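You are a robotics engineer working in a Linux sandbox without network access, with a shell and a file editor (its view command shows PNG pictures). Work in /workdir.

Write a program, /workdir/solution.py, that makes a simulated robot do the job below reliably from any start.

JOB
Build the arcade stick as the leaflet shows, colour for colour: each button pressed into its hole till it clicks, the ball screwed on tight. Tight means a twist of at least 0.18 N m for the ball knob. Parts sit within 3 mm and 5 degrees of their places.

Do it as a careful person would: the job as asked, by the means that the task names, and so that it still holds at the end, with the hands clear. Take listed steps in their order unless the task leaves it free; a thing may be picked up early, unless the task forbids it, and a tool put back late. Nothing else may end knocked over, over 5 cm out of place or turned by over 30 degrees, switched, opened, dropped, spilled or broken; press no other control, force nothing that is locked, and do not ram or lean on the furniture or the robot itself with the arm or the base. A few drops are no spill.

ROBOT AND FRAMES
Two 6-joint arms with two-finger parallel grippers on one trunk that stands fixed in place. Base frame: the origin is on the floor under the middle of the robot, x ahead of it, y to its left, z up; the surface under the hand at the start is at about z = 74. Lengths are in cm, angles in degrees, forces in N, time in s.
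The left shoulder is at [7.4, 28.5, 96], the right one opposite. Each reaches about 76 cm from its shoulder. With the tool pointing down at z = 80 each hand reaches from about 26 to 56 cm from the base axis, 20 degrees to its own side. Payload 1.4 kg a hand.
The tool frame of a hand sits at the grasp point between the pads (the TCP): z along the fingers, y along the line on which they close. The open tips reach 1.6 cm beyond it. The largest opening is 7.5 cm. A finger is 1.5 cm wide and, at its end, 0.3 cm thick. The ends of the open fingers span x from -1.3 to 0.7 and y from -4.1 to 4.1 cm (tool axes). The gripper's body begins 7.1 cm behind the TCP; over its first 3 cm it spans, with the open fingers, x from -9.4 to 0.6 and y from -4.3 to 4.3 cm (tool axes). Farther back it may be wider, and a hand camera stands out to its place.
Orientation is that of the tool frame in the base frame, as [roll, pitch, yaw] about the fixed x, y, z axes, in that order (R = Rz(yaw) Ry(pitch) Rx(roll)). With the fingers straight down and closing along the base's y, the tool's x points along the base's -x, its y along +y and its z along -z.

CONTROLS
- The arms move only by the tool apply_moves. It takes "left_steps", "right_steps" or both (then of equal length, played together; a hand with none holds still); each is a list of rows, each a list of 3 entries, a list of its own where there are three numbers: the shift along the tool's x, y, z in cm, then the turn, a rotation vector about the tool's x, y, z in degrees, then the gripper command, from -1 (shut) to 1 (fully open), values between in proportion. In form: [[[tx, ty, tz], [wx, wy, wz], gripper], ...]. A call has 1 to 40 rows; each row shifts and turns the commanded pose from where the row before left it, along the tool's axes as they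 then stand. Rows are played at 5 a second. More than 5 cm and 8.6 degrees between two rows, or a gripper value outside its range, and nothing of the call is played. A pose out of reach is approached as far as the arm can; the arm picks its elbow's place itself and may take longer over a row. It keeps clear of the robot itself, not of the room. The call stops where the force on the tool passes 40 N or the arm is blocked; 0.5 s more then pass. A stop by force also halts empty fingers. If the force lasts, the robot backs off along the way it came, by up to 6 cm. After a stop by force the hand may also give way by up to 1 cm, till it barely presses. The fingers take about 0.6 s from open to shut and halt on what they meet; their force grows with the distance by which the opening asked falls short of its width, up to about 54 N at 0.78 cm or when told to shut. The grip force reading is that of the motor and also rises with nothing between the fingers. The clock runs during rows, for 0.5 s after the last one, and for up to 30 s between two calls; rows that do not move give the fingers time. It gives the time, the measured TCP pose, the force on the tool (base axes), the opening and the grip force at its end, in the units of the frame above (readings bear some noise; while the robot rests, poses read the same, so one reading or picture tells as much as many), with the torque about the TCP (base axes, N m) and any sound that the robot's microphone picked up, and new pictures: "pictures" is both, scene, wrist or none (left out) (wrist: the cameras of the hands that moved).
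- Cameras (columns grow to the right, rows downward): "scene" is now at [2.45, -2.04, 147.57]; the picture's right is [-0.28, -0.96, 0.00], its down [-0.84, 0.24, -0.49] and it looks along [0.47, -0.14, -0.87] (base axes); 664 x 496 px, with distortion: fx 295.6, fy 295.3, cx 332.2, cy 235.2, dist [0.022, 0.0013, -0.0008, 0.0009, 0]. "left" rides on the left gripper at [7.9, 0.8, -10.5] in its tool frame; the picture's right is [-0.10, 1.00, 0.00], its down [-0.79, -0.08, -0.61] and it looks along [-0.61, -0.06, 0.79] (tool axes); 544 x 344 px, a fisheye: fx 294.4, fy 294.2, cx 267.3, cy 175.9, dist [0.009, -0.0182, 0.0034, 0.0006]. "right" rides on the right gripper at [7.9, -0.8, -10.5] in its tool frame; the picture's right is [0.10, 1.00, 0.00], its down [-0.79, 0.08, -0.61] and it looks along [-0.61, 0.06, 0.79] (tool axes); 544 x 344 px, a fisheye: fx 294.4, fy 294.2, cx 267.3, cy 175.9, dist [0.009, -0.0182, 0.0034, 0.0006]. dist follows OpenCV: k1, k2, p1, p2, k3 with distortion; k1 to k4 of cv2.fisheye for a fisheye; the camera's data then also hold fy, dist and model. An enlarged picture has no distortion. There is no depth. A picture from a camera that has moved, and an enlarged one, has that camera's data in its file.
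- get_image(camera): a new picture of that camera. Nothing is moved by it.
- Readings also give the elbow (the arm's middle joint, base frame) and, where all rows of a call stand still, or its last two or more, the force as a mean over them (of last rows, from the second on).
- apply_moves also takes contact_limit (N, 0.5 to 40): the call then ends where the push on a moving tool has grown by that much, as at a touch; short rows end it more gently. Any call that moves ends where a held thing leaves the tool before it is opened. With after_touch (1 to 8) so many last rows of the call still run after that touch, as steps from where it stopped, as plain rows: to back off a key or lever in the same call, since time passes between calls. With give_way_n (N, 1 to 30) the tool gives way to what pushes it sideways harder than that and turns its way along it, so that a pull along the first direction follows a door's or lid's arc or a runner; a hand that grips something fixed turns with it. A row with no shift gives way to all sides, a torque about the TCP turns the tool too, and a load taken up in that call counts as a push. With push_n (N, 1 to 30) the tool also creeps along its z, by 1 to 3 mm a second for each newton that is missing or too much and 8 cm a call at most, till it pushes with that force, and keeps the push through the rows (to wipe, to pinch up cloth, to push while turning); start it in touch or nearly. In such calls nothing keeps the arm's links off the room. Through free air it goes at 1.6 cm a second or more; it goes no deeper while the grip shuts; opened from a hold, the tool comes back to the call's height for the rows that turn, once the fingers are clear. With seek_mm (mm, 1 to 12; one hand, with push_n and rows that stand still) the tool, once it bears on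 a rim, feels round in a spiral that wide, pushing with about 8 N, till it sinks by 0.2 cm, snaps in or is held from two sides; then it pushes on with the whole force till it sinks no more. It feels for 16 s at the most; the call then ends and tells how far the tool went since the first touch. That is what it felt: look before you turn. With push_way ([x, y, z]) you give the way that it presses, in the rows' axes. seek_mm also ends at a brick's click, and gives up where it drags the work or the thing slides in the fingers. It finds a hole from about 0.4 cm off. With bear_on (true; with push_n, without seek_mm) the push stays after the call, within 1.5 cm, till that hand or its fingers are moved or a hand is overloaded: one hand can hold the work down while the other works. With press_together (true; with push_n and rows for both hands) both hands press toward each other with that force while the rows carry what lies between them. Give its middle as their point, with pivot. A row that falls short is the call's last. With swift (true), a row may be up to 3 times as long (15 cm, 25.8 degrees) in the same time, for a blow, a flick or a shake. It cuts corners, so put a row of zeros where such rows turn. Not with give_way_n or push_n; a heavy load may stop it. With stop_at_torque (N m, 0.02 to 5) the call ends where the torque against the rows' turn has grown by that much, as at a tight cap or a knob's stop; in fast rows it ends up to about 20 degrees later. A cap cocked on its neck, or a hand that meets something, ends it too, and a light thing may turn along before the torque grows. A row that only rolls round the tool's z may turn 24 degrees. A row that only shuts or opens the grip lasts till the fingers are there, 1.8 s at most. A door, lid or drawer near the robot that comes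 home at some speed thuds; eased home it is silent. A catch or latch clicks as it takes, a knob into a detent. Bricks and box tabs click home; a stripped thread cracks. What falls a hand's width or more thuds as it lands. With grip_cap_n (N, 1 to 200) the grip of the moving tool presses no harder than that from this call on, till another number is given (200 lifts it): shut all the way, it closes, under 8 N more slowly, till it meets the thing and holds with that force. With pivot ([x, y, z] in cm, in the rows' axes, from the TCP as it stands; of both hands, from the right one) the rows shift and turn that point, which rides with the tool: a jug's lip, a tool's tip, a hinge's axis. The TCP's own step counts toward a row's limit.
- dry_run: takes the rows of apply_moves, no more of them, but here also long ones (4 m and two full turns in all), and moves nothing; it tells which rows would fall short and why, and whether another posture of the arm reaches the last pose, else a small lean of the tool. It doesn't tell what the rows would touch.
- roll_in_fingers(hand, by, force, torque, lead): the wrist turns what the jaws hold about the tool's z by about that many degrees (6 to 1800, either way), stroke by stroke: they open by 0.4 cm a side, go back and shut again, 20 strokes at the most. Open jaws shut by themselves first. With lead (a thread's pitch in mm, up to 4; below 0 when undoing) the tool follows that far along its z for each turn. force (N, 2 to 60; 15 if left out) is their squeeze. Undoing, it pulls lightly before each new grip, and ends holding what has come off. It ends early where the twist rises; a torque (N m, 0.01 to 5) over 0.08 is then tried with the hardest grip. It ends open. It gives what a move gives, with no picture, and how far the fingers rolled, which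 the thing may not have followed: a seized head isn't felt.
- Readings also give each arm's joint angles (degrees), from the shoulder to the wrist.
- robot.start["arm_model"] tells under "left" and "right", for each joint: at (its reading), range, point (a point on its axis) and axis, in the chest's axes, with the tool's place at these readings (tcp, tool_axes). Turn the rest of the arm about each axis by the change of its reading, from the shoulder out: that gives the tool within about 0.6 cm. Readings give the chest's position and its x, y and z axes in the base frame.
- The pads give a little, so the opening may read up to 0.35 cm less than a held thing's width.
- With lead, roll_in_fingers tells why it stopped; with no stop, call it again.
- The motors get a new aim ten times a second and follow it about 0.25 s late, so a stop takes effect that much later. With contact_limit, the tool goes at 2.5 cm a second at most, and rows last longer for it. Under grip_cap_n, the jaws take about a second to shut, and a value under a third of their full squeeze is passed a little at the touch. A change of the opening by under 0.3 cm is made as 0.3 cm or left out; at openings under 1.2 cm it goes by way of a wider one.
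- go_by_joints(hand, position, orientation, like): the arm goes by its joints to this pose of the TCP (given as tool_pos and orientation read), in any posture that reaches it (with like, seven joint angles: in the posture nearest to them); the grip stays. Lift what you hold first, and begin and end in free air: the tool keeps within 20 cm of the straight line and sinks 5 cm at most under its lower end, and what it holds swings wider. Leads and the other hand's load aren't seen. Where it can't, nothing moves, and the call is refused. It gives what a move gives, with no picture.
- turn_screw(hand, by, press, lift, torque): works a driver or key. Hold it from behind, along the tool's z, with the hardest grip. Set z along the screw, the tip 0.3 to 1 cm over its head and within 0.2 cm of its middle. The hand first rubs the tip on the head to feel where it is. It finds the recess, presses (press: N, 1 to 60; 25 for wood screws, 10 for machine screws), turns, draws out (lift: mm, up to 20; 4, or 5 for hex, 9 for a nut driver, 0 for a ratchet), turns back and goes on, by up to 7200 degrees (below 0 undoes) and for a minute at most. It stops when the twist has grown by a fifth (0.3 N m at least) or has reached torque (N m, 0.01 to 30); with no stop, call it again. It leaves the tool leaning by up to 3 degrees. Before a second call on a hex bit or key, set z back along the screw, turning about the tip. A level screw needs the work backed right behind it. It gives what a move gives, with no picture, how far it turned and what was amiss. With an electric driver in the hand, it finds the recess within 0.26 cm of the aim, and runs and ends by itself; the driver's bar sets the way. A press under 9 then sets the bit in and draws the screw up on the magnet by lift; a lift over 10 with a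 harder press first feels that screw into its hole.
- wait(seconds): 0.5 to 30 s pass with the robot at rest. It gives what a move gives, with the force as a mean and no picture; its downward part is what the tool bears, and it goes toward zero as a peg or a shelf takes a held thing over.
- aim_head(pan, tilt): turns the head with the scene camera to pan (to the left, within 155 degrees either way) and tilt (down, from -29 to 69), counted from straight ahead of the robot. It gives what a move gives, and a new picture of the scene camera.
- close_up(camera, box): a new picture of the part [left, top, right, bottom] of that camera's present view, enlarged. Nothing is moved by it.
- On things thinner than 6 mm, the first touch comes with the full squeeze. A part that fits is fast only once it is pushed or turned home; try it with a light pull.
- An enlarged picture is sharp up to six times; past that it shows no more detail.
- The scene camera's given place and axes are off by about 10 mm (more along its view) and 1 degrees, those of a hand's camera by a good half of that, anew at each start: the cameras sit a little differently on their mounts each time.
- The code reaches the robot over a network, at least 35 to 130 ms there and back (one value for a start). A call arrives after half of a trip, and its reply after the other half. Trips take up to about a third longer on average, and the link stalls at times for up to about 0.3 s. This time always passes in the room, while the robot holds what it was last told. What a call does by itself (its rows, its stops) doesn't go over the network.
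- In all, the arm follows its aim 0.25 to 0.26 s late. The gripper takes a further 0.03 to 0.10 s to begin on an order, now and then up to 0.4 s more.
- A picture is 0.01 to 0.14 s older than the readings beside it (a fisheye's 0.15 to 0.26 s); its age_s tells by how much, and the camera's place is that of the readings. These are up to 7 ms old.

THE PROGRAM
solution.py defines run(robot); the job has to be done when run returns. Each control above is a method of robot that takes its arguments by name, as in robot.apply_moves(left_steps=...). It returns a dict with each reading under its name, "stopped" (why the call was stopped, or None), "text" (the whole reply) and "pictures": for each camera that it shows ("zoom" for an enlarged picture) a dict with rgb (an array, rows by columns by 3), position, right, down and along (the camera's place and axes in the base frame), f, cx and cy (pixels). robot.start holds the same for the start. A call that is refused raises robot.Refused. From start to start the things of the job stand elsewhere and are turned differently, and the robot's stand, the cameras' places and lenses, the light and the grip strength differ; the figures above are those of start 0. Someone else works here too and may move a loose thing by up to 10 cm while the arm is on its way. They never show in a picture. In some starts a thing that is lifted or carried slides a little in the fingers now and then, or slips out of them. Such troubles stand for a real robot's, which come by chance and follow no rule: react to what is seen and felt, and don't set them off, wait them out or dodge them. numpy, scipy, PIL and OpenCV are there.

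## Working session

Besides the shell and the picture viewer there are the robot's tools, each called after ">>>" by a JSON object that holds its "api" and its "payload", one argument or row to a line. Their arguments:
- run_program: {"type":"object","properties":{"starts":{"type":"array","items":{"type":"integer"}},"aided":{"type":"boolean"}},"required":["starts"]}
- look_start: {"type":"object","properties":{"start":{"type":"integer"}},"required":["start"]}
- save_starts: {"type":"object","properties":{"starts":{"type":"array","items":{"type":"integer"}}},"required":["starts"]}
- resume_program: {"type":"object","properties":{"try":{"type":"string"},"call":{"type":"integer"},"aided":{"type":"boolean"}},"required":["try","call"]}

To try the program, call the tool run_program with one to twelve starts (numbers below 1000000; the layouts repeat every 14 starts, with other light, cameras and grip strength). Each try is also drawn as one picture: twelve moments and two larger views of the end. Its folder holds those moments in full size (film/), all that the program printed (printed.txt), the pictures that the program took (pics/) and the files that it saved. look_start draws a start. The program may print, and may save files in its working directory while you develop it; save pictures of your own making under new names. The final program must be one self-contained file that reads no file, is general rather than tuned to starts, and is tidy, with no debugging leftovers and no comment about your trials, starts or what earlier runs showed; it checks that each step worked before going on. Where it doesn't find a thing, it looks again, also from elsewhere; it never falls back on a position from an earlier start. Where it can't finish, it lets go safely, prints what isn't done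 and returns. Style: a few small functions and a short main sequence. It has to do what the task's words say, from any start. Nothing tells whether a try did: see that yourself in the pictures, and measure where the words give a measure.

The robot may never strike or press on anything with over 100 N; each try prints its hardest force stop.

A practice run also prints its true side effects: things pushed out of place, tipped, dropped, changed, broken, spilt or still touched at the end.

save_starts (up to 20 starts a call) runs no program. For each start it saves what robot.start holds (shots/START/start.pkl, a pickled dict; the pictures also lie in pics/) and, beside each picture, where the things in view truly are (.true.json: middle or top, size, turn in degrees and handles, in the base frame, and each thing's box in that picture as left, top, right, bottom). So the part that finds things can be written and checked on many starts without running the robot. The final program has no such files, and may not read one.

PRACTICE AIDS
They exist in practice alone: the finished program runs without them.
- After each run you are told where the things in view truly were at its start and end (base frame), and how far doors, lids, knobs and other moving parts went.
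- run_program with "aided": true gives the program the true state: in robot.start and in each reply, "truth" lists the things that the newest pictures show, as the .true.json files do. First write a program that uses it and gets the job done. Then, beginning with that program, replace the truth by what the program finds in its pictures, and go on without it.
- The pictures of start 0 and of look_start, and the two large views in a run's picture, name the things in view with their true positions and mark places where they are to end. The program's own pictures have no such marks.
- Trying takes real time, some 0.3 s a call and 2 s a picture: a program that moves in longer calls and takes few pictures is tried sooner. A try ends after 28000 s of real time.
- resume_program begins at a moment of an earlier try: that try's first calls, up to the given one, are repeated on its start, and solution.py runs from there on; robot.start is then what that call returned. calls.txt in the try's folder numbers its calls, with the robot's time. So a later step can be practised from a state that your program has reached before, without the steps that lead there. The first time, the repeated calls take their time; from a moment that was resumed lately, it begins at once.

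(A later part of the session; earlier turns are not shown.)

```bash
cd /workdir; ls; ls dev; wc -l dev/m*.py; cat dev/m5_scene.py
```

```text
__pycache__
dev
dev_bak1
dev_bak2
dev_bak3
dev_bak4
dev_bak5
dev_bak6
dev_bak7
pics
runs
shots
solution.py
start0
W.pkl
ba.py
body.py
cal.pkl
core.py
dbg.py
dry.py
e10.py
e11.py
e12.py
e13.py
e14.py
e15.py
e16.py
e17.py
e18.py
e19.py
e20.py
e21.py
e22.py
e8.py
e9.py
ed.py
el.py
el2.py
ex.py
exp1.py
f1.py
f1p.py
f1q.py
f2.py
fitcal.py
fitcal2.py
fitprof.py
fitprof2.py
fitprof3.py
fitprof4.py
fp.py
fp2.py
fric.py
full.py
ik.py
kin.py
kv.py
lay.py
ld.py
lib0.py
lib1.py
m1_geom.py
m2_view.py
m3_arm.py
m4_shape.py
m5_scene.py
m6_plan.py
m7_hand.py
m8_job.py
mk.sh
mont.py
old_m3_arm.txt
old_m7.txt
ov.py
ov2.py
pert.py
plot.py
prof.py
reg.py
reg2.py
reg3.py
rep.py
sc1.py
sc2.py
st1.py
sv.py
t1.py
t2.py
t3.py
t5.py
t6.py
tips.py
tips2.py
tips3.py
tips4.py
tp.py
tp2.py
trk.py
vis0.py
x.py
   83 dev/m1_geom.py
  198 dev/m2_view.py
  233 dev/m3_arm.py
  209 dev/m4_shape.py
  154 dev/m5_scene.py
  104 dev/m6_plan.py
  255 dev/m7_hand.py
  136 dev/m8_job.py
   13 dev/mont.py
 1385 total
# ---------------------------------------------------------------- the head's camera

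BUTTON_COLOURS = ("red", "yellow", "green", "white")
BOARD_MIDDLE, BOARD_HALF = np.array([-0.8, 0.0]), np.array([16.0, 27.5])


class Part:
    def __init__(self, shape, colour, T):
        self.shape, self.colour, self.T = shape, colour, T

    def __str__(self):
        return f"{self.colour} {self.shape.name}"

    @property
    def middle(self):
        return apply(self.T, UP * self.shape.height / 2)

    @property
    def likenesses(self):
        """The poses that look the same: sleeve and washer have no top or bottom."""
        return [self.T, self.shape.flipped(self.T)] if self.shape in (SLEEVE, WASHER) else [self.T]


def floor_z(point):
    """The height of what lies under a point: the case, the board or the table."""
    if (abs(point[:2]) < CASE_HALF).all():
        return 0.0
    return BOARD_Z if (abs(point[:2] - BOARD_MIDDLE) < BOARD_HALF + 0.5).all() else TABLE_Z


def grounded(view, uv, height):
    """Where the thing at this pixel is, if it is that high above what it rests on."""
    for z in (0.0, BOARD_Z, TABLE_Z):
        point = view.on_plane(uv, z + height)
        if floor_z(point) >= z:
            return point


def grid(xs, ys, step):
    return np.stack(np.meshgrid(np.arange(*xs, step), np.arange(*ys, step), 0.0, indexing="ij"), -1)[:, :, 0]


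def best_match(image, templates):
    """The score, the index and the corner of the template (with its mask) that matches best."""
    found = []
    for index, (template, mask) in enumerate(templates):
        match = np.nan_to_num(cv2.matchTemplate(image, template, cv2.TM_CCOEFF_NORMED, mask=np.uint8(mask)), posinf=0)
        found.append((match.max(), index, np.unravel_index(match.argmax(), match.shape)))
    return max(found)


class Head:
    """The scene camera. It is used while the arms are parked."""

    def __init__(self, robot):
        self.robot, self.lens, self.to_case = robot, None, None
        self.aims = itertools.cycle(((0, 50), (-20, 45), (20, 45), (0, 60)))

    def turn(self):
        pan, tilt = next(self.aims)
        self.lens = self.robot.aim_head(pan=pan, tilt=tilt)["pictures"]["scene"]

    def find_case(self, filled):
        """Finds the case where it last was or, failing that, anywhere; gives a close view of it."""
        for attempt in range(self.to_case is None, 6):
            if attempt > 1:
                self.turn()
            if attempt:
                self.to_case = inv(self.guess_case(filled))
            view = self.look(np.zeros(3), 11)
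            if attempt:
                swing_to_panel(view, 2.25, filled)
            if fit_panel(view, (3, 3)) > 360:
                self.to_case = view.T @ inv(camera_pose(self.lens))
                return view
        raise Trouble("the case was not found")

    def guess_case(self, filled):
        """About where the case is, in the base frame."""
        view = View(self.robot.get_image(camera="scene")["pictures"]["scene"])
        table, window = grid((25, 100), (-55, 55), 0.3) + UP * (74 - TABLE_Z), grid((-15, 15), (-15, 15), 0.3)
        turns = turn(np.outer(np.arange(-45, 46, 3), UP))
        panels = [panel_colours(window @ R, filled) for R in turns]
        _, index, corner = best_match(sample(view.rgb, view.pixel(table)), [(blur(c, 0.8), m) for c, m in panels])
        return pose(table[corner] - window[0, 0], turns[index])

    def look(self, point, half_angle):
        T = self.to_case @ camera_pose(self.lens)
        view = enlarge(self.robot, "scene", self.lens, apply(inv(T), point), half_angle)
        view.T = T
        return view

    def read_leaflet(self):
        """The buttons' colours, hole by hole, from the drawing that shows the stick from above."""
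        window, scales = grid((-4.5, 4.5), (-6, 6), 0.07), np.arange(0.3, 0.41, 0.015)
        drawings = []
        for scale in scales:
            points = window / scale
            disc = np.linalg.norm(points[..., None, :] - HOLES, axis=-1).min(-1) < 1.5
            paper = (abs(points[..., :2]) > CASE_HALF + [0.4, 0]).any(-1)
            drawings.append((np.float32(disc | paper), (abs(points[..., :2]) < CASE_HALF + [2, 0.8]).all(-1)))
        sheet = np.array([(0.3, 0, 0.92), (0, 1, 0), (0, 0, 0)]) * [[1.1], [1], [1]]
        for half_angle in (12, 18, 28):
            middle = np.array([24.5, -13.0, -2.5])
            view = self.look(middle, half_angle)
            flat = sample(view.rgb, view.pixel(middle + grid((-half_angle, half_angle), (-1.5 * half_angle, 1.5 * half_angle), 0.07) @ sheet))
            score, index, corner = best_match(flat.max(2), drawings)
            spots = np.int32(corner + (HOLES * scales[index] - window[0, 0])[:, :2] / 0.07)
            shares = np.array([[tinted(flat[r - 3:r + 4, c - 3:c + 4], colour).mean() for colour in BUTTON_COLOURS]
                               for r, c in spots])
            if score > 0.6 and (shares.max(1) > 0.7).all():
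                return [BUTTON_COLOURS[k] for k in shares.argmax(1)]
        raise Trouble("the leaflet could not be read")


def survey(eye):
    """The colour and rough place of every blob on the table that could be a part."""
    view, step = eye.look(np.array([-18.0, 0, TABLE_Z]), 34), 0.15
    uv = view.pixel(grid((-48, 16), (-52, 52), step) + UP * (TABLE_Z + 2))
    rgb, blobs = blur(sample(view.rgb, uv), 0.7), []
    around = cv2.medianBlur(np.uint8(rgb), 81) + 1.0
    light = around.mean(2)
    for colour in BUTTON_COLOURS + ("blue", "orange"):
        mask = tinted(rgb, colour)
        if colour in ("blue", "orange"):
            mask |= tinted(100 * rgb / around, colour)
        if colour in ("white", "orange"):
            mask &= (rgb.min(2) if colour == "white" else 1.06 * rgb.max(2)) > np.minimum(1.3 * light, 240)
        disc = cv2.getStructuringElement(cv2.MORPH_ELLIPSE, {"white": (9, 9), "orange": (4, 10)}.get(colour, (4, 4)))
        mask = np.float32(cv2.morphologyEx(np.uint8(mask & view.inside(uv)), cv2.MORPH_OPEN, disc))
        density = blur(mask, 1.0 / step)
        peaks = (density > (0.08 if colour == "blue" else 0.22)) & (density == cv2.dilate(density, np.ones((25, 25))))
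        peaks &= blur(mask, 2.5 / step) < 0.5
        spots = cv2.connectedComponentsWithStats(cv2.dilate(np.uint8(peaks), np.ones((9, 9))))[3][1:]
        blobs += [(colour, grounded(view, uv[int(row), int(column)], 1.8)) for column, row in spots]
    return blobs


def inspect(eye, shape, colour, point):
    """The loose part near this point, seen from close up, or None."""
    view, spot = eye.look(point, 9), np.r_[point[:2], floor_z(point)]
    poses = [shape.resting(spot)] + [shape.resting(spot, a) for a in range(0, 360, 6) if shape.lying]
    T = see(view, shape, colour, poses, 1.2, doubt=(0.2, 0.2, 0.2, 0.2, 0.2, 8))
    if T is None:
        if shape is not BUTTON:
            return None
        T, share, tint = best_fit(view, shape, colour, shape.tumbled(spot), 1.2, (0,), (0.3, 0.3, 0.3, 8, 8, 8))
        if share < 0.56 or tint < 0.7:
            return None
    middle = Part(shape, colour, T).middle
    height = shape.height / 2 + 0.8 * (shape is WASHER) if abs(T[2, 2]) > 0.9 else shape.lying[1]
    return Part(shape, colour, shifted(T, grounded(view, view.pixel(middle), height) - middle))
```

```bash
cd /workdir; cat dev/m1_geom.py dev/m2_view.py dev/m4_shape.py
```

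```text
"""Builds the arcade stick that the leaflet shows.

All places are in the case's frame: the origin is the middle of its top panel,
x points to its back, y to its left, z up. Lengths are in cm, angles in degrees.
"""
import functools
import itertools

import cv2
import numpy as np
from scipy.optimize import least_squares
from scipy.spatial.transform import Rotation

UP = np.array([0.0, 0.0, 1.0])


class Trouble(Exception):
    """A step did not work out."""


# ---------------------------------------------------------------- geometry

def pose(p=(0, 0, 0), R=np.eye(3)):
    T = np.zeros(np.broadcast_shapes(np.shape(p)[:-1], np.shape(R)[:-2]) + (4, 4))
    T[..., :3, :3], T[..., :3, 3], T[..., 3, 3] = R, p, 1
    return T


def inv(T):
    return pose(-T[:3, :3].T @ T[:3, 3], T[:3, :3].T)


def apply(T, points):
    """The points, moved by a pose or by each of a list of poses."""
    return np.asarray(points, float) @ T[..., :3, :3].swapaxes(-1, -2) + (T[:3, 3] if T.ndim == 2 else T[:, None, :3, 3])


def turn(vector):
    return Rotation.from_rotvec(np.reshape(vector, (-1, 3)), degrees=True).as_matrix().reshape(np.shape(vector) + (3,))


def to_pose(x):
    """The pose for a shift and a rotation vector."""
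    return pose(x[:3], turn(x[3:]))


def to_vector(T):
    return np.r_[T[:3, 3], Rotation.from_matrix(T[:3, :3]).as_rotvec(degrees=True)]


def shifted(T, shift):
    return pose(shift) @ T


def unit(v):
    v = np.asarray(v, float)
    return v / (np.linalg.norm(v, axis=-1, keepdims=True) + 1e-12)


def level(heading):
    """The level unit vector with this heading."""
    return np.array([np.cos(np.radians(heading)), np.sin(np.radians(heading)), 0.0])


def heading_of(v):
    return np.degrees(np.arctan2(v[1], v[0]))


def angle(a, b):
    return np.degrees(np.arccos(np.clip(unit(a) @ unit(b), -1, 1)))


def tool_pose(point, heading, lean, depth=0.0):
    """Fingers closing level and leaning toward the heading, the point `depth` beyond the TCP."""
    R = turn(UP * heading) @ turn([0, -lean, 0]) @ np.diag([-1.0, 1.0, -1.0])
    return pose(point - depth * R[:, 2], R)


def soft(r):
    """Residuals reshaped so that far-off ones count for little."""
    return np.sign(r) * np.sqrt(np.log1p(r * r))


# ---------------------------------------------------------------- pictures

def camera_pose(picture):
    axes = np.array([picture[k] for k in ("right", "down", "along")]).T
    return pose(picture["position"], Rotation.from_matrix(axes).as_matrix())


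class View:
    """An enlarged picture. `T` is the camera's place in the case's frame."""

    def __init__(self, picture):
        self.rgb = picture["rgb"].astype(np.float32)
        self.f, self.centre = picture["f"], np.array([picture["cx"], picture["cy"]])
        self.size = np.array(self.rgb.shape[1::-1])
        self.T = camera_pose(picture)
        self.jaws = None  # the tool's pose and opening, if it holds something

    def flatten(self, local):
        return local[..., :2] / np.maximum(local[..., 2:], 0.5) * self.f + self.centre

    def pixel(self, points, T=None):
        return self.flatten(apply(inv(self.T if T is None else T), points))

    def rays(self, uv):
        uv = np.asarray(uv, float)
        return np.concatenate([(uv - self.centre) / self.f, np.ones(uv.shape[:-1] + (1,))], -1)

    def on_plane(self, uv, z):
        d = self.rays(uv) @ self.T[:3, :3].T
        return self.T[:3, 3] + d * (z - self.T[2, 3]) / np.minimum(d[..., 2:], -1e-6)

    def inside(self, uv, margin=2):
        return ((uv > margin) & (uv < self.size - 1 - margin)).all(-1)

    def shows(self, points):
        """Which of these points lie neither in the case nor against a finger."""
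        shown = (points[:, 2] > -0.15) | (abs(points[:, :2]) > CASE_HALF).any(1)
        if self.jaws:
            x, y, z = apply(inv(self.jaws[0]), points).T
            shown &= (abs(y) < self.jaws[1] / 2 - 0.1) | (x > 0.9) | (z > 1.9)
        return shown


def sample(image, uv):
    """The image's values at these pixels."""
    flat = uv.reshape(-1, 2).astype(np.float32)
    grid = np.resize(flat, (len(flat) // 1000 + 1, 1000, 2))
    values = cv2.remap(image, grid, None, cv2.INTER_LINEAR, borderMode=cv2.BORDER_REPLICATE)
    return values.reshape((-1,) + image.shape[2:])[:len(flat)].reshape(uv.shape[:-1] + image.shape[2:])


def blur(image, sigma):
    return cv2.GaussianBlur(image, (0, 0), sigma)


def white_balance(rgb):
    """The gains that take a camera's colour cast out, judged by a whole picture of it."""
    pixels = np.float32(rgb[::4, ::4]).reshape(-1, 3)
    pixels = pixels[(pixels.min(1) > 20) & (pixels.max(1) < 245)]
    grey = np.median(pixels / pixels.mean(1, keepdims=True), 0)
    return grey.max() / grey


def enlarge(robot, camera, lens, local, half_angle):
    """A close-up about a point given in the camera's axes. `lens` is a whole picture of that camera."""
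    height, width = lens["rgb"].shape[:2]
    spread = np.arctan2(np.hypot(*local[:2]), local[2])
    radius = spread if lens["model"] == "fisheye" else np.tan(spread)
    middle = unit(local[:2]) * radius * lens["f"] + [lens["cx"], lens["cy"]]
    half = np.radians(half_angle) * lens["f"] * np.array([1, 1 if lens["model"] == "fisheye" else 0.75])
    half = np.minimum(half, [width / 2, height / 2])
    middle = np.clip(middle, half, [width, height] - half)
    box = [int(v) for v in np.r_[middle - half, middle + half]]
    view = View(robot.close_up(camera=camera, box=box)["pictures"]["zoom"])
    view.rgb = np.minimum(view.rgb * white_balance(lens["rgb"]), 255)
    return view


# ---------------------------------------------------------------- the case

HOLES = np.array([(1.6, 0.8, 0), (2.8, -2.85, 0), (2.8, -6.5, 0), (2.0, -10.15, 0),
                  (-2.3, 1.4, 0), (-1.1, -2.25, 0), (-1.1, -5.9, 0), (-1.9, -9.55, 0)])
STICK = np.array([0.0, 7.8, 0.0])
CASE_HALF = np.array([9.0, 13.5])
STRIPES = ((-5.42, (255, 150, 90)), (-5.96, (255, 235, 90)), (-6.5, (100, 215, 205)))
HOLE_RING, STICK_RING = 1.75, 3.17
TABLE_Z, BOARD_Z = -6.0, -5.1


def panel_colours(points, filled=0):
    """What the top panel looks like at these points, and which of them lie on it, off the filled holes."""
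    x, y = points[..., 0], points[..., 1]
    colours = np.empty(x.shape + (3,), np.float32)
    colours[:] = (85, 90, 120)
    for middle, colour in STRIPES:
        colours[abs(x - middle) < 0.18] = colour
    colours[abs(y) > 12.3] = (130, 95, 75)
    holes = np.array([np.hypot(x - a, y - b) for a, b, _ in HOLES])
    hole, stick = holes.min(0), np.hypot(x - STICK[0], y - STICK[1])
    colours[hole < 1.5], colours[stick < 1.1] = 10, 60
    colours[(abs(hole - HOLE_RING) < 0.06) | (abs(stick - STICK_RING) < 0.06)] = 235
    return colours, (abs(x) < CASE_HALF[0]) & (abs(y) < CASE_HALF[1]) & (holes[:filled] > 2.4).all(0)


def panel_marks():
    """Points on the white rings (kind 0) and the yellow stripe (kind 1), with their normals."""
    marks = []
    for middle, radius, count in [(h, HOLE_RING, 48) for h in HOLES] + [(STICK, STICK_RING, 80)]:
        for a in np.arange(count) * 360 / count:
            marks.append((middle + radius * level(a), level(a), 0))
    marks += [((STRIPES[1][0], y, 0), level(0), 1) for y in np.arange(-12, 12, 0.2)]
    return tuple(np.array(column) for column in zip(*marks))


MARKS = panel_marks()


def swing_to_panel(view, span, filled=0):
    """Turns the view's camera, by up to `span`, to where the panel's colours match best."""
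    grid = np.stack(np.meshgrid(np.arange(0, view.size[0], 2.0), np.arange(0, view.size[1], 2.0)), -1)
    colours, mask = panel_colours(view.on_plane(grid, 0), filled)
    sigma = view.f * np.radians(0.6)
    cover = blur(mask.astype(np.float32), sigma / 2)
    colours = blur(colours * mask[..., None], sigma / 2) / np.maximum(cover, 1e-3)[..., None]
    chosen = np.random.default_rng(0).permutation(np.flatnonzero(cover > 0.8))[:1000]
    if len(chosen) < 50:
        return
    rays, colours = view.rays(grid).reshape(-1, 3)[chosen], colours.reshape(-1, 3)[chosen]
    steps = np.arange(-span, span + 0.1, 0.75)
    turns = turn(list(itertools.product(steps, steps, (-5, -2.5, 0, 2.5, 5) if span > 6 else (0,))))
    uv = view.flatten(rays @ turns.transpose(0, 2, 1))
    seen = view.inside(uv).astype(np.float32)[..., None]
    count = seen.sum(1, keepdims=True) + 1
    a, b = ((c - (c * seen).sum(1, keepdims=True) / count) * seen
            for c in (sample(blur(view.rgb, sigma), uv), colours))
    match = (a * b).sum((1, 2)) / np.sqrt((a * a).sum((1, 2)) * (b * b).sum((1, 2)) + 1)
    view.T = view.T @ pose(R=turns[np.argmax(match * np.sqrt(count.ravel()))].T)


def mark_maps(view):
    """How white and how yellow each pixel is."""
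    red, green, blue = np.moveaxis(view.rgb, 2, 0)
    return blur(np.dstack([view.rgb.min(2), np.minimum(red, green) - blue]), 0.8)


def slide_to_panel(view, span):
    """Shifts the view's camera, by up to `span`, to where most marks lie on bright lines."""
    maps = mark_maps(view)
    lines = np.dstack([cv2.morphologyEx(maps[..., k], cv2.MORPH_TOPHAT, np.ones((size, size)))
                       for k, size in enumerate((7, 25))])
    lines = blur(np.clip(lines - 8, 0, 25), 1.5)
    points, _, kinds = (column[::3] for column in MARKS)
    shifts = np.array(list(itertools.product(np.arange(-span, span + 0.01, 0.12), repeat=3)))
    uv = view.pixel(points - shifts[:, None])
    score = (sample(lines, uv)[:, np.arange(len(kinds)), kinds] * view.inside(uv)).sum(1)
    view.T = shifted(view.T, shifts[score.argmax()])


def find_marks(view, maps, T, reach):
    """Looks across each mark, `reach` pixels either way, for its bright line."""
    points, normals, kinds = MARKS
    each = np.arange(len(points))
    uv = view.pixel(points, T)
    across = unit((view.pixel(points + 0.02 * np.cross(normals, UP), T) - uv)[:, ::-1] * [1, -1])
    scale = abs(((view.pixel(points + 0.02 * normals, T) - uv) * across).sum(1)) / 0.02
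    side = (np.maximum(scale * np.where(kinds, 0.27, 0.13), 2.0)[:, None] * across)[:, None]
    steps = np.linspace(-1, 1, 29)
    line = uv[:, None] + reach * steps[:, None] * across[:, None]
    middle, left, right = (sample(maps, line + s)[each, :, kinds] for s in (0, -side, side))
    ridge = middle - np.maximum(left, right)
    best = (ridge * (1 - 0.4 * steps ** 2)).argmax(1)
    found = line[each, best]
    profile = sample(maps, found[:, None] + 1.15 * steps[:, None] * side)[each, :, kinds]
    floor = 0.65 * profile[:, [0, -1]].max(1) + 0.35 * profile.max(1)
    weight = np.maximum(profile - floor[:, None], 0) + 1e-6
    found = found + 1.15 * (weight @ steps / weight.sum(1))[:, None] * side[:, 0]
    good = (ridge[each, best] > 12) & (best % 28 > 0) & view.inside(uv, 4) & (apply(inv(T), points)[:, 2] > 1.5)
    return points[good], found[good], across[good]


def fit_panel(view, doubt=(1.0, 3.0), reaches=(14, 9, 5, 3, 2.5)):
    """Moves the view's camera till the panel's marks fit; tells how many of them do."""
    maps, x = mark_maps(view), np.zeros(6)
    for reach in reaches:
        points, found, across = find_marks(view, maps, view.T @ to_pose(x), reach)
        if len(points) < 20:
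            return 0

        def misses(x):
            return ((view.pixel(points, view.T @ to_pose(x)) - found) * across).sum(1)

        x = least_squares(lambda x: np.r_[soft(misses(x) / (0.08 * reach + 0.1)), x / np.repeat(doubt, 3)],
                          x, max_nfev=12).x
    fitting = int((abs(misses(x)) < 0.7).sum())
    view.T = view.T @ to_pose(x)
    return fitting


# ---------------------------------------------------------------- parts in pictures

class Shape:
    """A turned part. Its profile runs counter-clockwise, as (radius, height above its foot)."""

    def __init__(self, name, profile, lying=None):
        corners = np.array(profile, float)
        self.name, self.lying = name, lying
        self.radius, self.height = corners.max(0)
        fine = np.vstack([np.linspace(a, b, int(np.linalg.norm(b - a) / 0.12) + 2)[:-1]
                          for a, b in zip(corners, np.roll(corners, -1, 0))])
        along = unit(np.roll(fine, -1, 0) - fine)
        around = np.array([level(a) for a in range(0, 360, 4)])
        self.skin = fine[:, None, :1] * around + fine[:, None, 1:] * UP
        self.normals = along[:, None, 1:] * around - along[:, None, :1] * UP
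        before = np.roll(along, 1, 0)
        self.creases = ((before[:, 0] * along[:, 1] - before[:, 1] * along[:, 0] > 0.4) & (fine[:, 0] > 0.05))[:, None]
        self.tangents = np.cross(UP, around) + 0 * self.skin
        solid = cv2.fillPoly(np.zeros((500, 500), np.uint8), [np.int32(corners * 100 + 20)], 1)
        solid[:, :20] = solid[:, 20:21]
        self.solid = cv2.erode(solid, np.ones((3, 3)))

    def hidden(self, points, eye):
        path = points[:, None] + np.arange(0.04, 4, 0.06)[:, None] * unit(eye - points)[:, None]
        cells = np.clip(np.array([path[..., 2], np.hypot(path[..., 0], path[..., 1])]) * 100 + 20.5, 0, 499)
        return self.solid[tuple(cells.astype(int))].any(1)

    def outline(self, eye):
        """The points where the surface turns away from the eye or has a crease, and their normals."""
        facing = (self.normals * (eye - self.skin)).sum(2, keepdims=True)
        points, normals = [], []
        for axis in (0, 1):
            other = np.roll(facing, 1, axis)
            edge = (facing * other < 0)[..., 0] & (np.hypot(self.skin[..., 0], self.skin[..., 1]) > 0.05)
            share = abs(facing) / (abs(facing) + abs(other) + 1e-9)
            points.append((self.skin + axis * share * (np.roll(self.skin, 1, 1) - self.skin))[edge])
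            normals.append((self.normals + share * (np.roll(self.normals, 1, axis) - self.normals))[edge])
        crease = self.creases & (np.minimum(facing, np.roll(facing, 1, 0))[..., 0] > 0.12 * np.linalg.norm(eye))
        points.append(self.skin[crease])
        normals.append(np.cross(self.tangents[crease], eye - self.skin[crease]))
        points, normals = np.vstack(points), unit(np.vstack(normals))
        even = np.unique(np.floor(points / 0.1 + 0.37), axis=0, return_index=True)[1]
        seen = even[~self.hidden(points[even], eye)]
        return points[seen], normals[seen]

    def face(self, eye):
        """Points spread over the side that the eye sees."""
        squarely = (self.normals * unit(eye - self.skin)).sum(2) > 0.25
        points = self.skin[squarely & (np.hypot(self.skin[..., 0], self.skin[..., 1]) > 0.4)]
        points = points[::len(points) // 150 + 1]
        return points[~self.hidden(points, eye)]

    def resting(self, spot, heading=None):
        """The pose with its middle over a spot of a surface: standing, or lying toward a heading."""
        if heading is None:
            return pose(spot)
        tilt, height = self.lying
        R = turn(UP * heading) @ turn([0, tilt, 0])
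        return pose(spot + UP * height - R[:, 2] * self.height / 2, R)

    def tumbled(self, spot):
        """Poses with its middle over a spot of a surface, tilted every way."""
        middle = UP * self.height / 2
        return [pose(spot + middle, turn(tilt * level(a))) @ pose(-middle)
                for tilt in range(15, 180, 15) for a in np.arange(0, 360, 18 / np.sin(np.radians(tilt)))]

    def flipped(self, T):
        return T @ pose(UP * self.height, turn([180, 0, 0]))


BUTTON = Shape("button", [(0, 0), (1.26, 0), (1.457, 0.24), (1.457, 2.0), (1.65, 2.0), (1.65, 2.22), (1.518, 2.36),
                          (1.29, 2.36), (1.29, 2.2), (1.23, 2.2)]
               + [(1.23 * k, 3.0 - 0.32 * k * k) for k in np.linspace(1, 0, 7)], lying=(83.5, 1.6))
SLEEVE = Shape("sleeve", [(0.465, 0), (0.7, 0), (0.7, 2.6), (0.465, 2.6)], lying=(90, 0.7))
WASHER = Shape("washer", [(0.746, 0), (1.9, 0), (1.9, 0.22), (0.746, 0.22)])
BALL = Shape("ball", [(0, 0)] + [(1.75 * np.sin(a), 1.58 - 1.75 * np.cos(a)) for a in np.linspace(0.445, np.pi, 40)])


class Fingertips:
    """The outer edges of the fingers' ends, in the tool's frame."""
    height = 0.0

    def __init__(self, width):
        width += 0.21 * (width > 0.5)  # the pads stand proud of the fingers
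        edge = np.array([(0.455 - 0.18 * z, z) for z in np.arange(0, 1.41, 0.05)]
                        + [(0.19, 1.45), (0.176, 1.5), (0.148, 1.56), (0.12, 1.605), (0.08, 1.63)])
        self.points = np.vstack([np.insert(edge * [side, 1] + [side * width / 2, 0], 0, 0.55, 1) for side in (-1, 1)])
        self.along = np.vstack([np.insert(np.gradient(edge, axis=0) * [side, 1], 0, 0, 1) for side in (-1, 1)])

    def outline(self, eye):
        return self.points, unit(np.cross(self.along, eye - self.points))


# Per colour: its range of hues and its least strength.
HUES = {"red": (-25, 11, 0.36), "orange": (3, 50, 0.22), "yellow": (33, 70, 0.36),
        "green": (85, 165, 0.36), "blue": (200, 250, 0.36)}


def tinted(rgb, colour):
    """Which of these pixels have the colour."""
    hsv = cv2.cvtColor(np.float32(rgb).reshape(1, -1, 3), cv2.COLOR_RGB2HSV).reshape(rgb.shape)
    hue, strength, light = np.moveaxis(hsv, -1, 0)
    if colour == "white":
        return (strength < 0.3) & (light > 40)
    low, high, least = HUES[colour]
    return ((hue - low) % 360 < high - low) & (strength > least) & (light > 22)


def colour_share(view, shape, T, colour):
    """How much of a part at pose T has the colour, leaving out what glare has bleached."""
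    points = apply(T, shape.face(apply(inv(T), view.T[:3, 3])))
    uv = view.pixel(points[view.shows(points)])
    if len(uv) == 0:
        return 0.0
    rgb = sample(view.rgb, uv)
    right = tinted(rgb, colour) & view.inside(uv)
    return right.mean() / max((right | (rgb.min(1) < 140)).mean(), 0.08)


def trace(view, shape, T):
    """The outline of a part at pose T: its points, their pixels and the way across it there."""
    camera = inv(T) @ view.T
    points, normals = shape.outline(camera[:3, 3])
    shown = view.shows(apply(T, points))
    points, normals = points[shown], normals[shown]
    return points, view.pixel(points, camera), unit((normals @ camera[:3, :3])[:, :2])


def edge_field(rgb, sigma):
    """The direction of the picture's edges, as the cosine and sine of twice their angle."""
    dy, dx = np.gradient(blur(rgb, max(1.0, sigma / 3)), axis=(0, 1))
    xx, yy, xy = (dx * dx).sum(2), (dy * dy).sum(2), (dx * dy).sum(2)
    return blur(np.dstack([xx - yy, 2 * xy]) / (xx + yy + 12)[..., None], sigma)


def search(view, shape, poses, span, depths=(0,), colour=None):
    """Slides each pose, at each depth, across the line of sight by up to `span`; gives the likeliest ones first."""
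    sight = poses[0][:3, 3] - view.T[:3, 3]
    side = unit(np.cross(sight, view.T[:3, 1]))
    steps = np.arange(-span, span + 0.01, 0.1)
    shifts = np.array(list(itertools.product(steps, steps, depths))) @ [side, unit(np.cross(sight, side)), unit(sight)]
    field = edge_field(view.rgb, 0.05 * view.f / np.linalg.norm(sight))
    tint = np.float32(tinted(view.rgb, colour)) if colour else None
    found = []
    for T in poses:
        points, _, across = (a[::2] for a in trace(view, shape, T))
        doubled = np.c_[across[:, 0] ** 2 - across[:, 1] ** 2, 2 * across[:, 0] * across[:, 1]]
        uv = view.pixel(apply(T, points) + shifts[:, None])
        score = ((sample(field, uv) * doubled).sum(2) * view.inside(uv)).mean(1)
        if colour:
            face = apply(T, shape.face(apply(inv(T), view.T[:3, 3]))[::4])
            score += 0.3 * sample(tint, view.pixel(face + shifts[:, None])).mean(1)
        best = score.reshape(-1, len(depths)).argmax(0) * len(depths) + np.arange(len(depths))
        found += [(score[k], shifted(T, shifts[k])) for k in best]
    return [T for _, T in sorted(found, key=lambda pair: -pair[0])]


def find_edges(image, uv, across, reach):
    """Looks `reach` pixels to either side of each pixel for the strongest sharp step of colour."""
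    steps = np.arange(-reach - 4.5, reach + 4.6, 0.5)
    line = sample(image, uv[:, None] + steps[:, None] * across[:, None])
    slope, steps = np.linalg.norm(line[:, 4:] - line[:, :-4], axis=2), steps[9:-9]
    far_low, low, top, high, far_high = (slope[:, 7 + k:][:, :len(steps)] for k in (-7, -1, 0, 1, 7))
    peak = (top >= low) & (top >= high) & (top > 7) & (top > 1.8 * np.minimum(far_low, far_high))
    best = np.arange(len(uv)), (peak * top * (1 - 0.6 * (steps / (reach + 0.1)) ** 2)).argmax(1)
    offset = steps + 0.25 * np.clip((high - low) / (2 * top - low - high + 1e-6), -1, 1)
    return uv + offset[best][:, None] * across, peak.any(1)


def fit_part(view, shape, T, doubt):
    """Moves a part's pose till its outline fits; also tells what share of the outline does."""
    image, middle = blur(view.rgb, 0.8), pose(UP * shape.height / 2)
    per_cm = view.f / np.linalg.norm(T[:3, 3] - view.T[:3, 3])
    x, doubt = np.zeros(6), np.array(doubt, float)

    def moved(x):
        tilt = (x[3:] * doubt[3:]) @ T[:3, :3] * [1, 1, 0]
        return pose(x[:3] * doubt[:3]) @ T @ middle @ pose(R=turn(tilt)) @ inv(middle)

    for reach in np.maximum(per_cm * np.array([0.12, 0.09, 0.06, 0.04]), 2).round():
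        points, uv, across = trace(view, shape, moved(x))
        found, good = find_edges(image, uv, across, reach)
        good &= view.inside(uv)

        def misses(x):
            return ((view.pixel(apply(moved(x), points)) - found) * across).sum(1)[good]

        x = least_squares(lambda x: np.r_[soft(misses(x) / (0.15 * reach + 0.1)), x], x, max_nfev=10).x
    return moved(x), (abs(misses(x)) < max(0.8, 0.03 * per_cm)).sum() / len(points)


def best_fit(view, shape, colour, poses, span, depths, doubt):
    """The pose within `span` of one of these (the likeliest first), and the shares of its outline and face that fit."""
    def distance(T):
        return np.linalg.norm(apply(T, UP * shape.height / 2) - view.T[:3, 3])

    guesses = search(view, shape, poses[:1], span, (0,), colour) + search(view, shape, poses, span, depths, colour)[:10]
    fits = [fit_part(view, shape, T, doubt) for T in guesses]
    T, share = max(fits, key=lambda fit: fit[1] - 0.1 * abs(distance(fit[0]) - distance(poses[0])))
    return T, share, colour_share(view, shape, T, colour)


def see(view, shape, colour, poses, span, depths=(0,), doubt=(0.4, 0.4, 0.4, 2, 2, 2)):
    """The pose of a part that is about at one of these poses, or None."""
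    T, share, tint = best_fit(view, shape, colour, poses, span, depths, doubt)
    least_share, least_tint = (0.47, 0.7) if colour == "white" else (0.55, 0.3)
    return T if share > (least_share if tint > least_tint else 1 if shape is BUTTON else 0.8) else None
```

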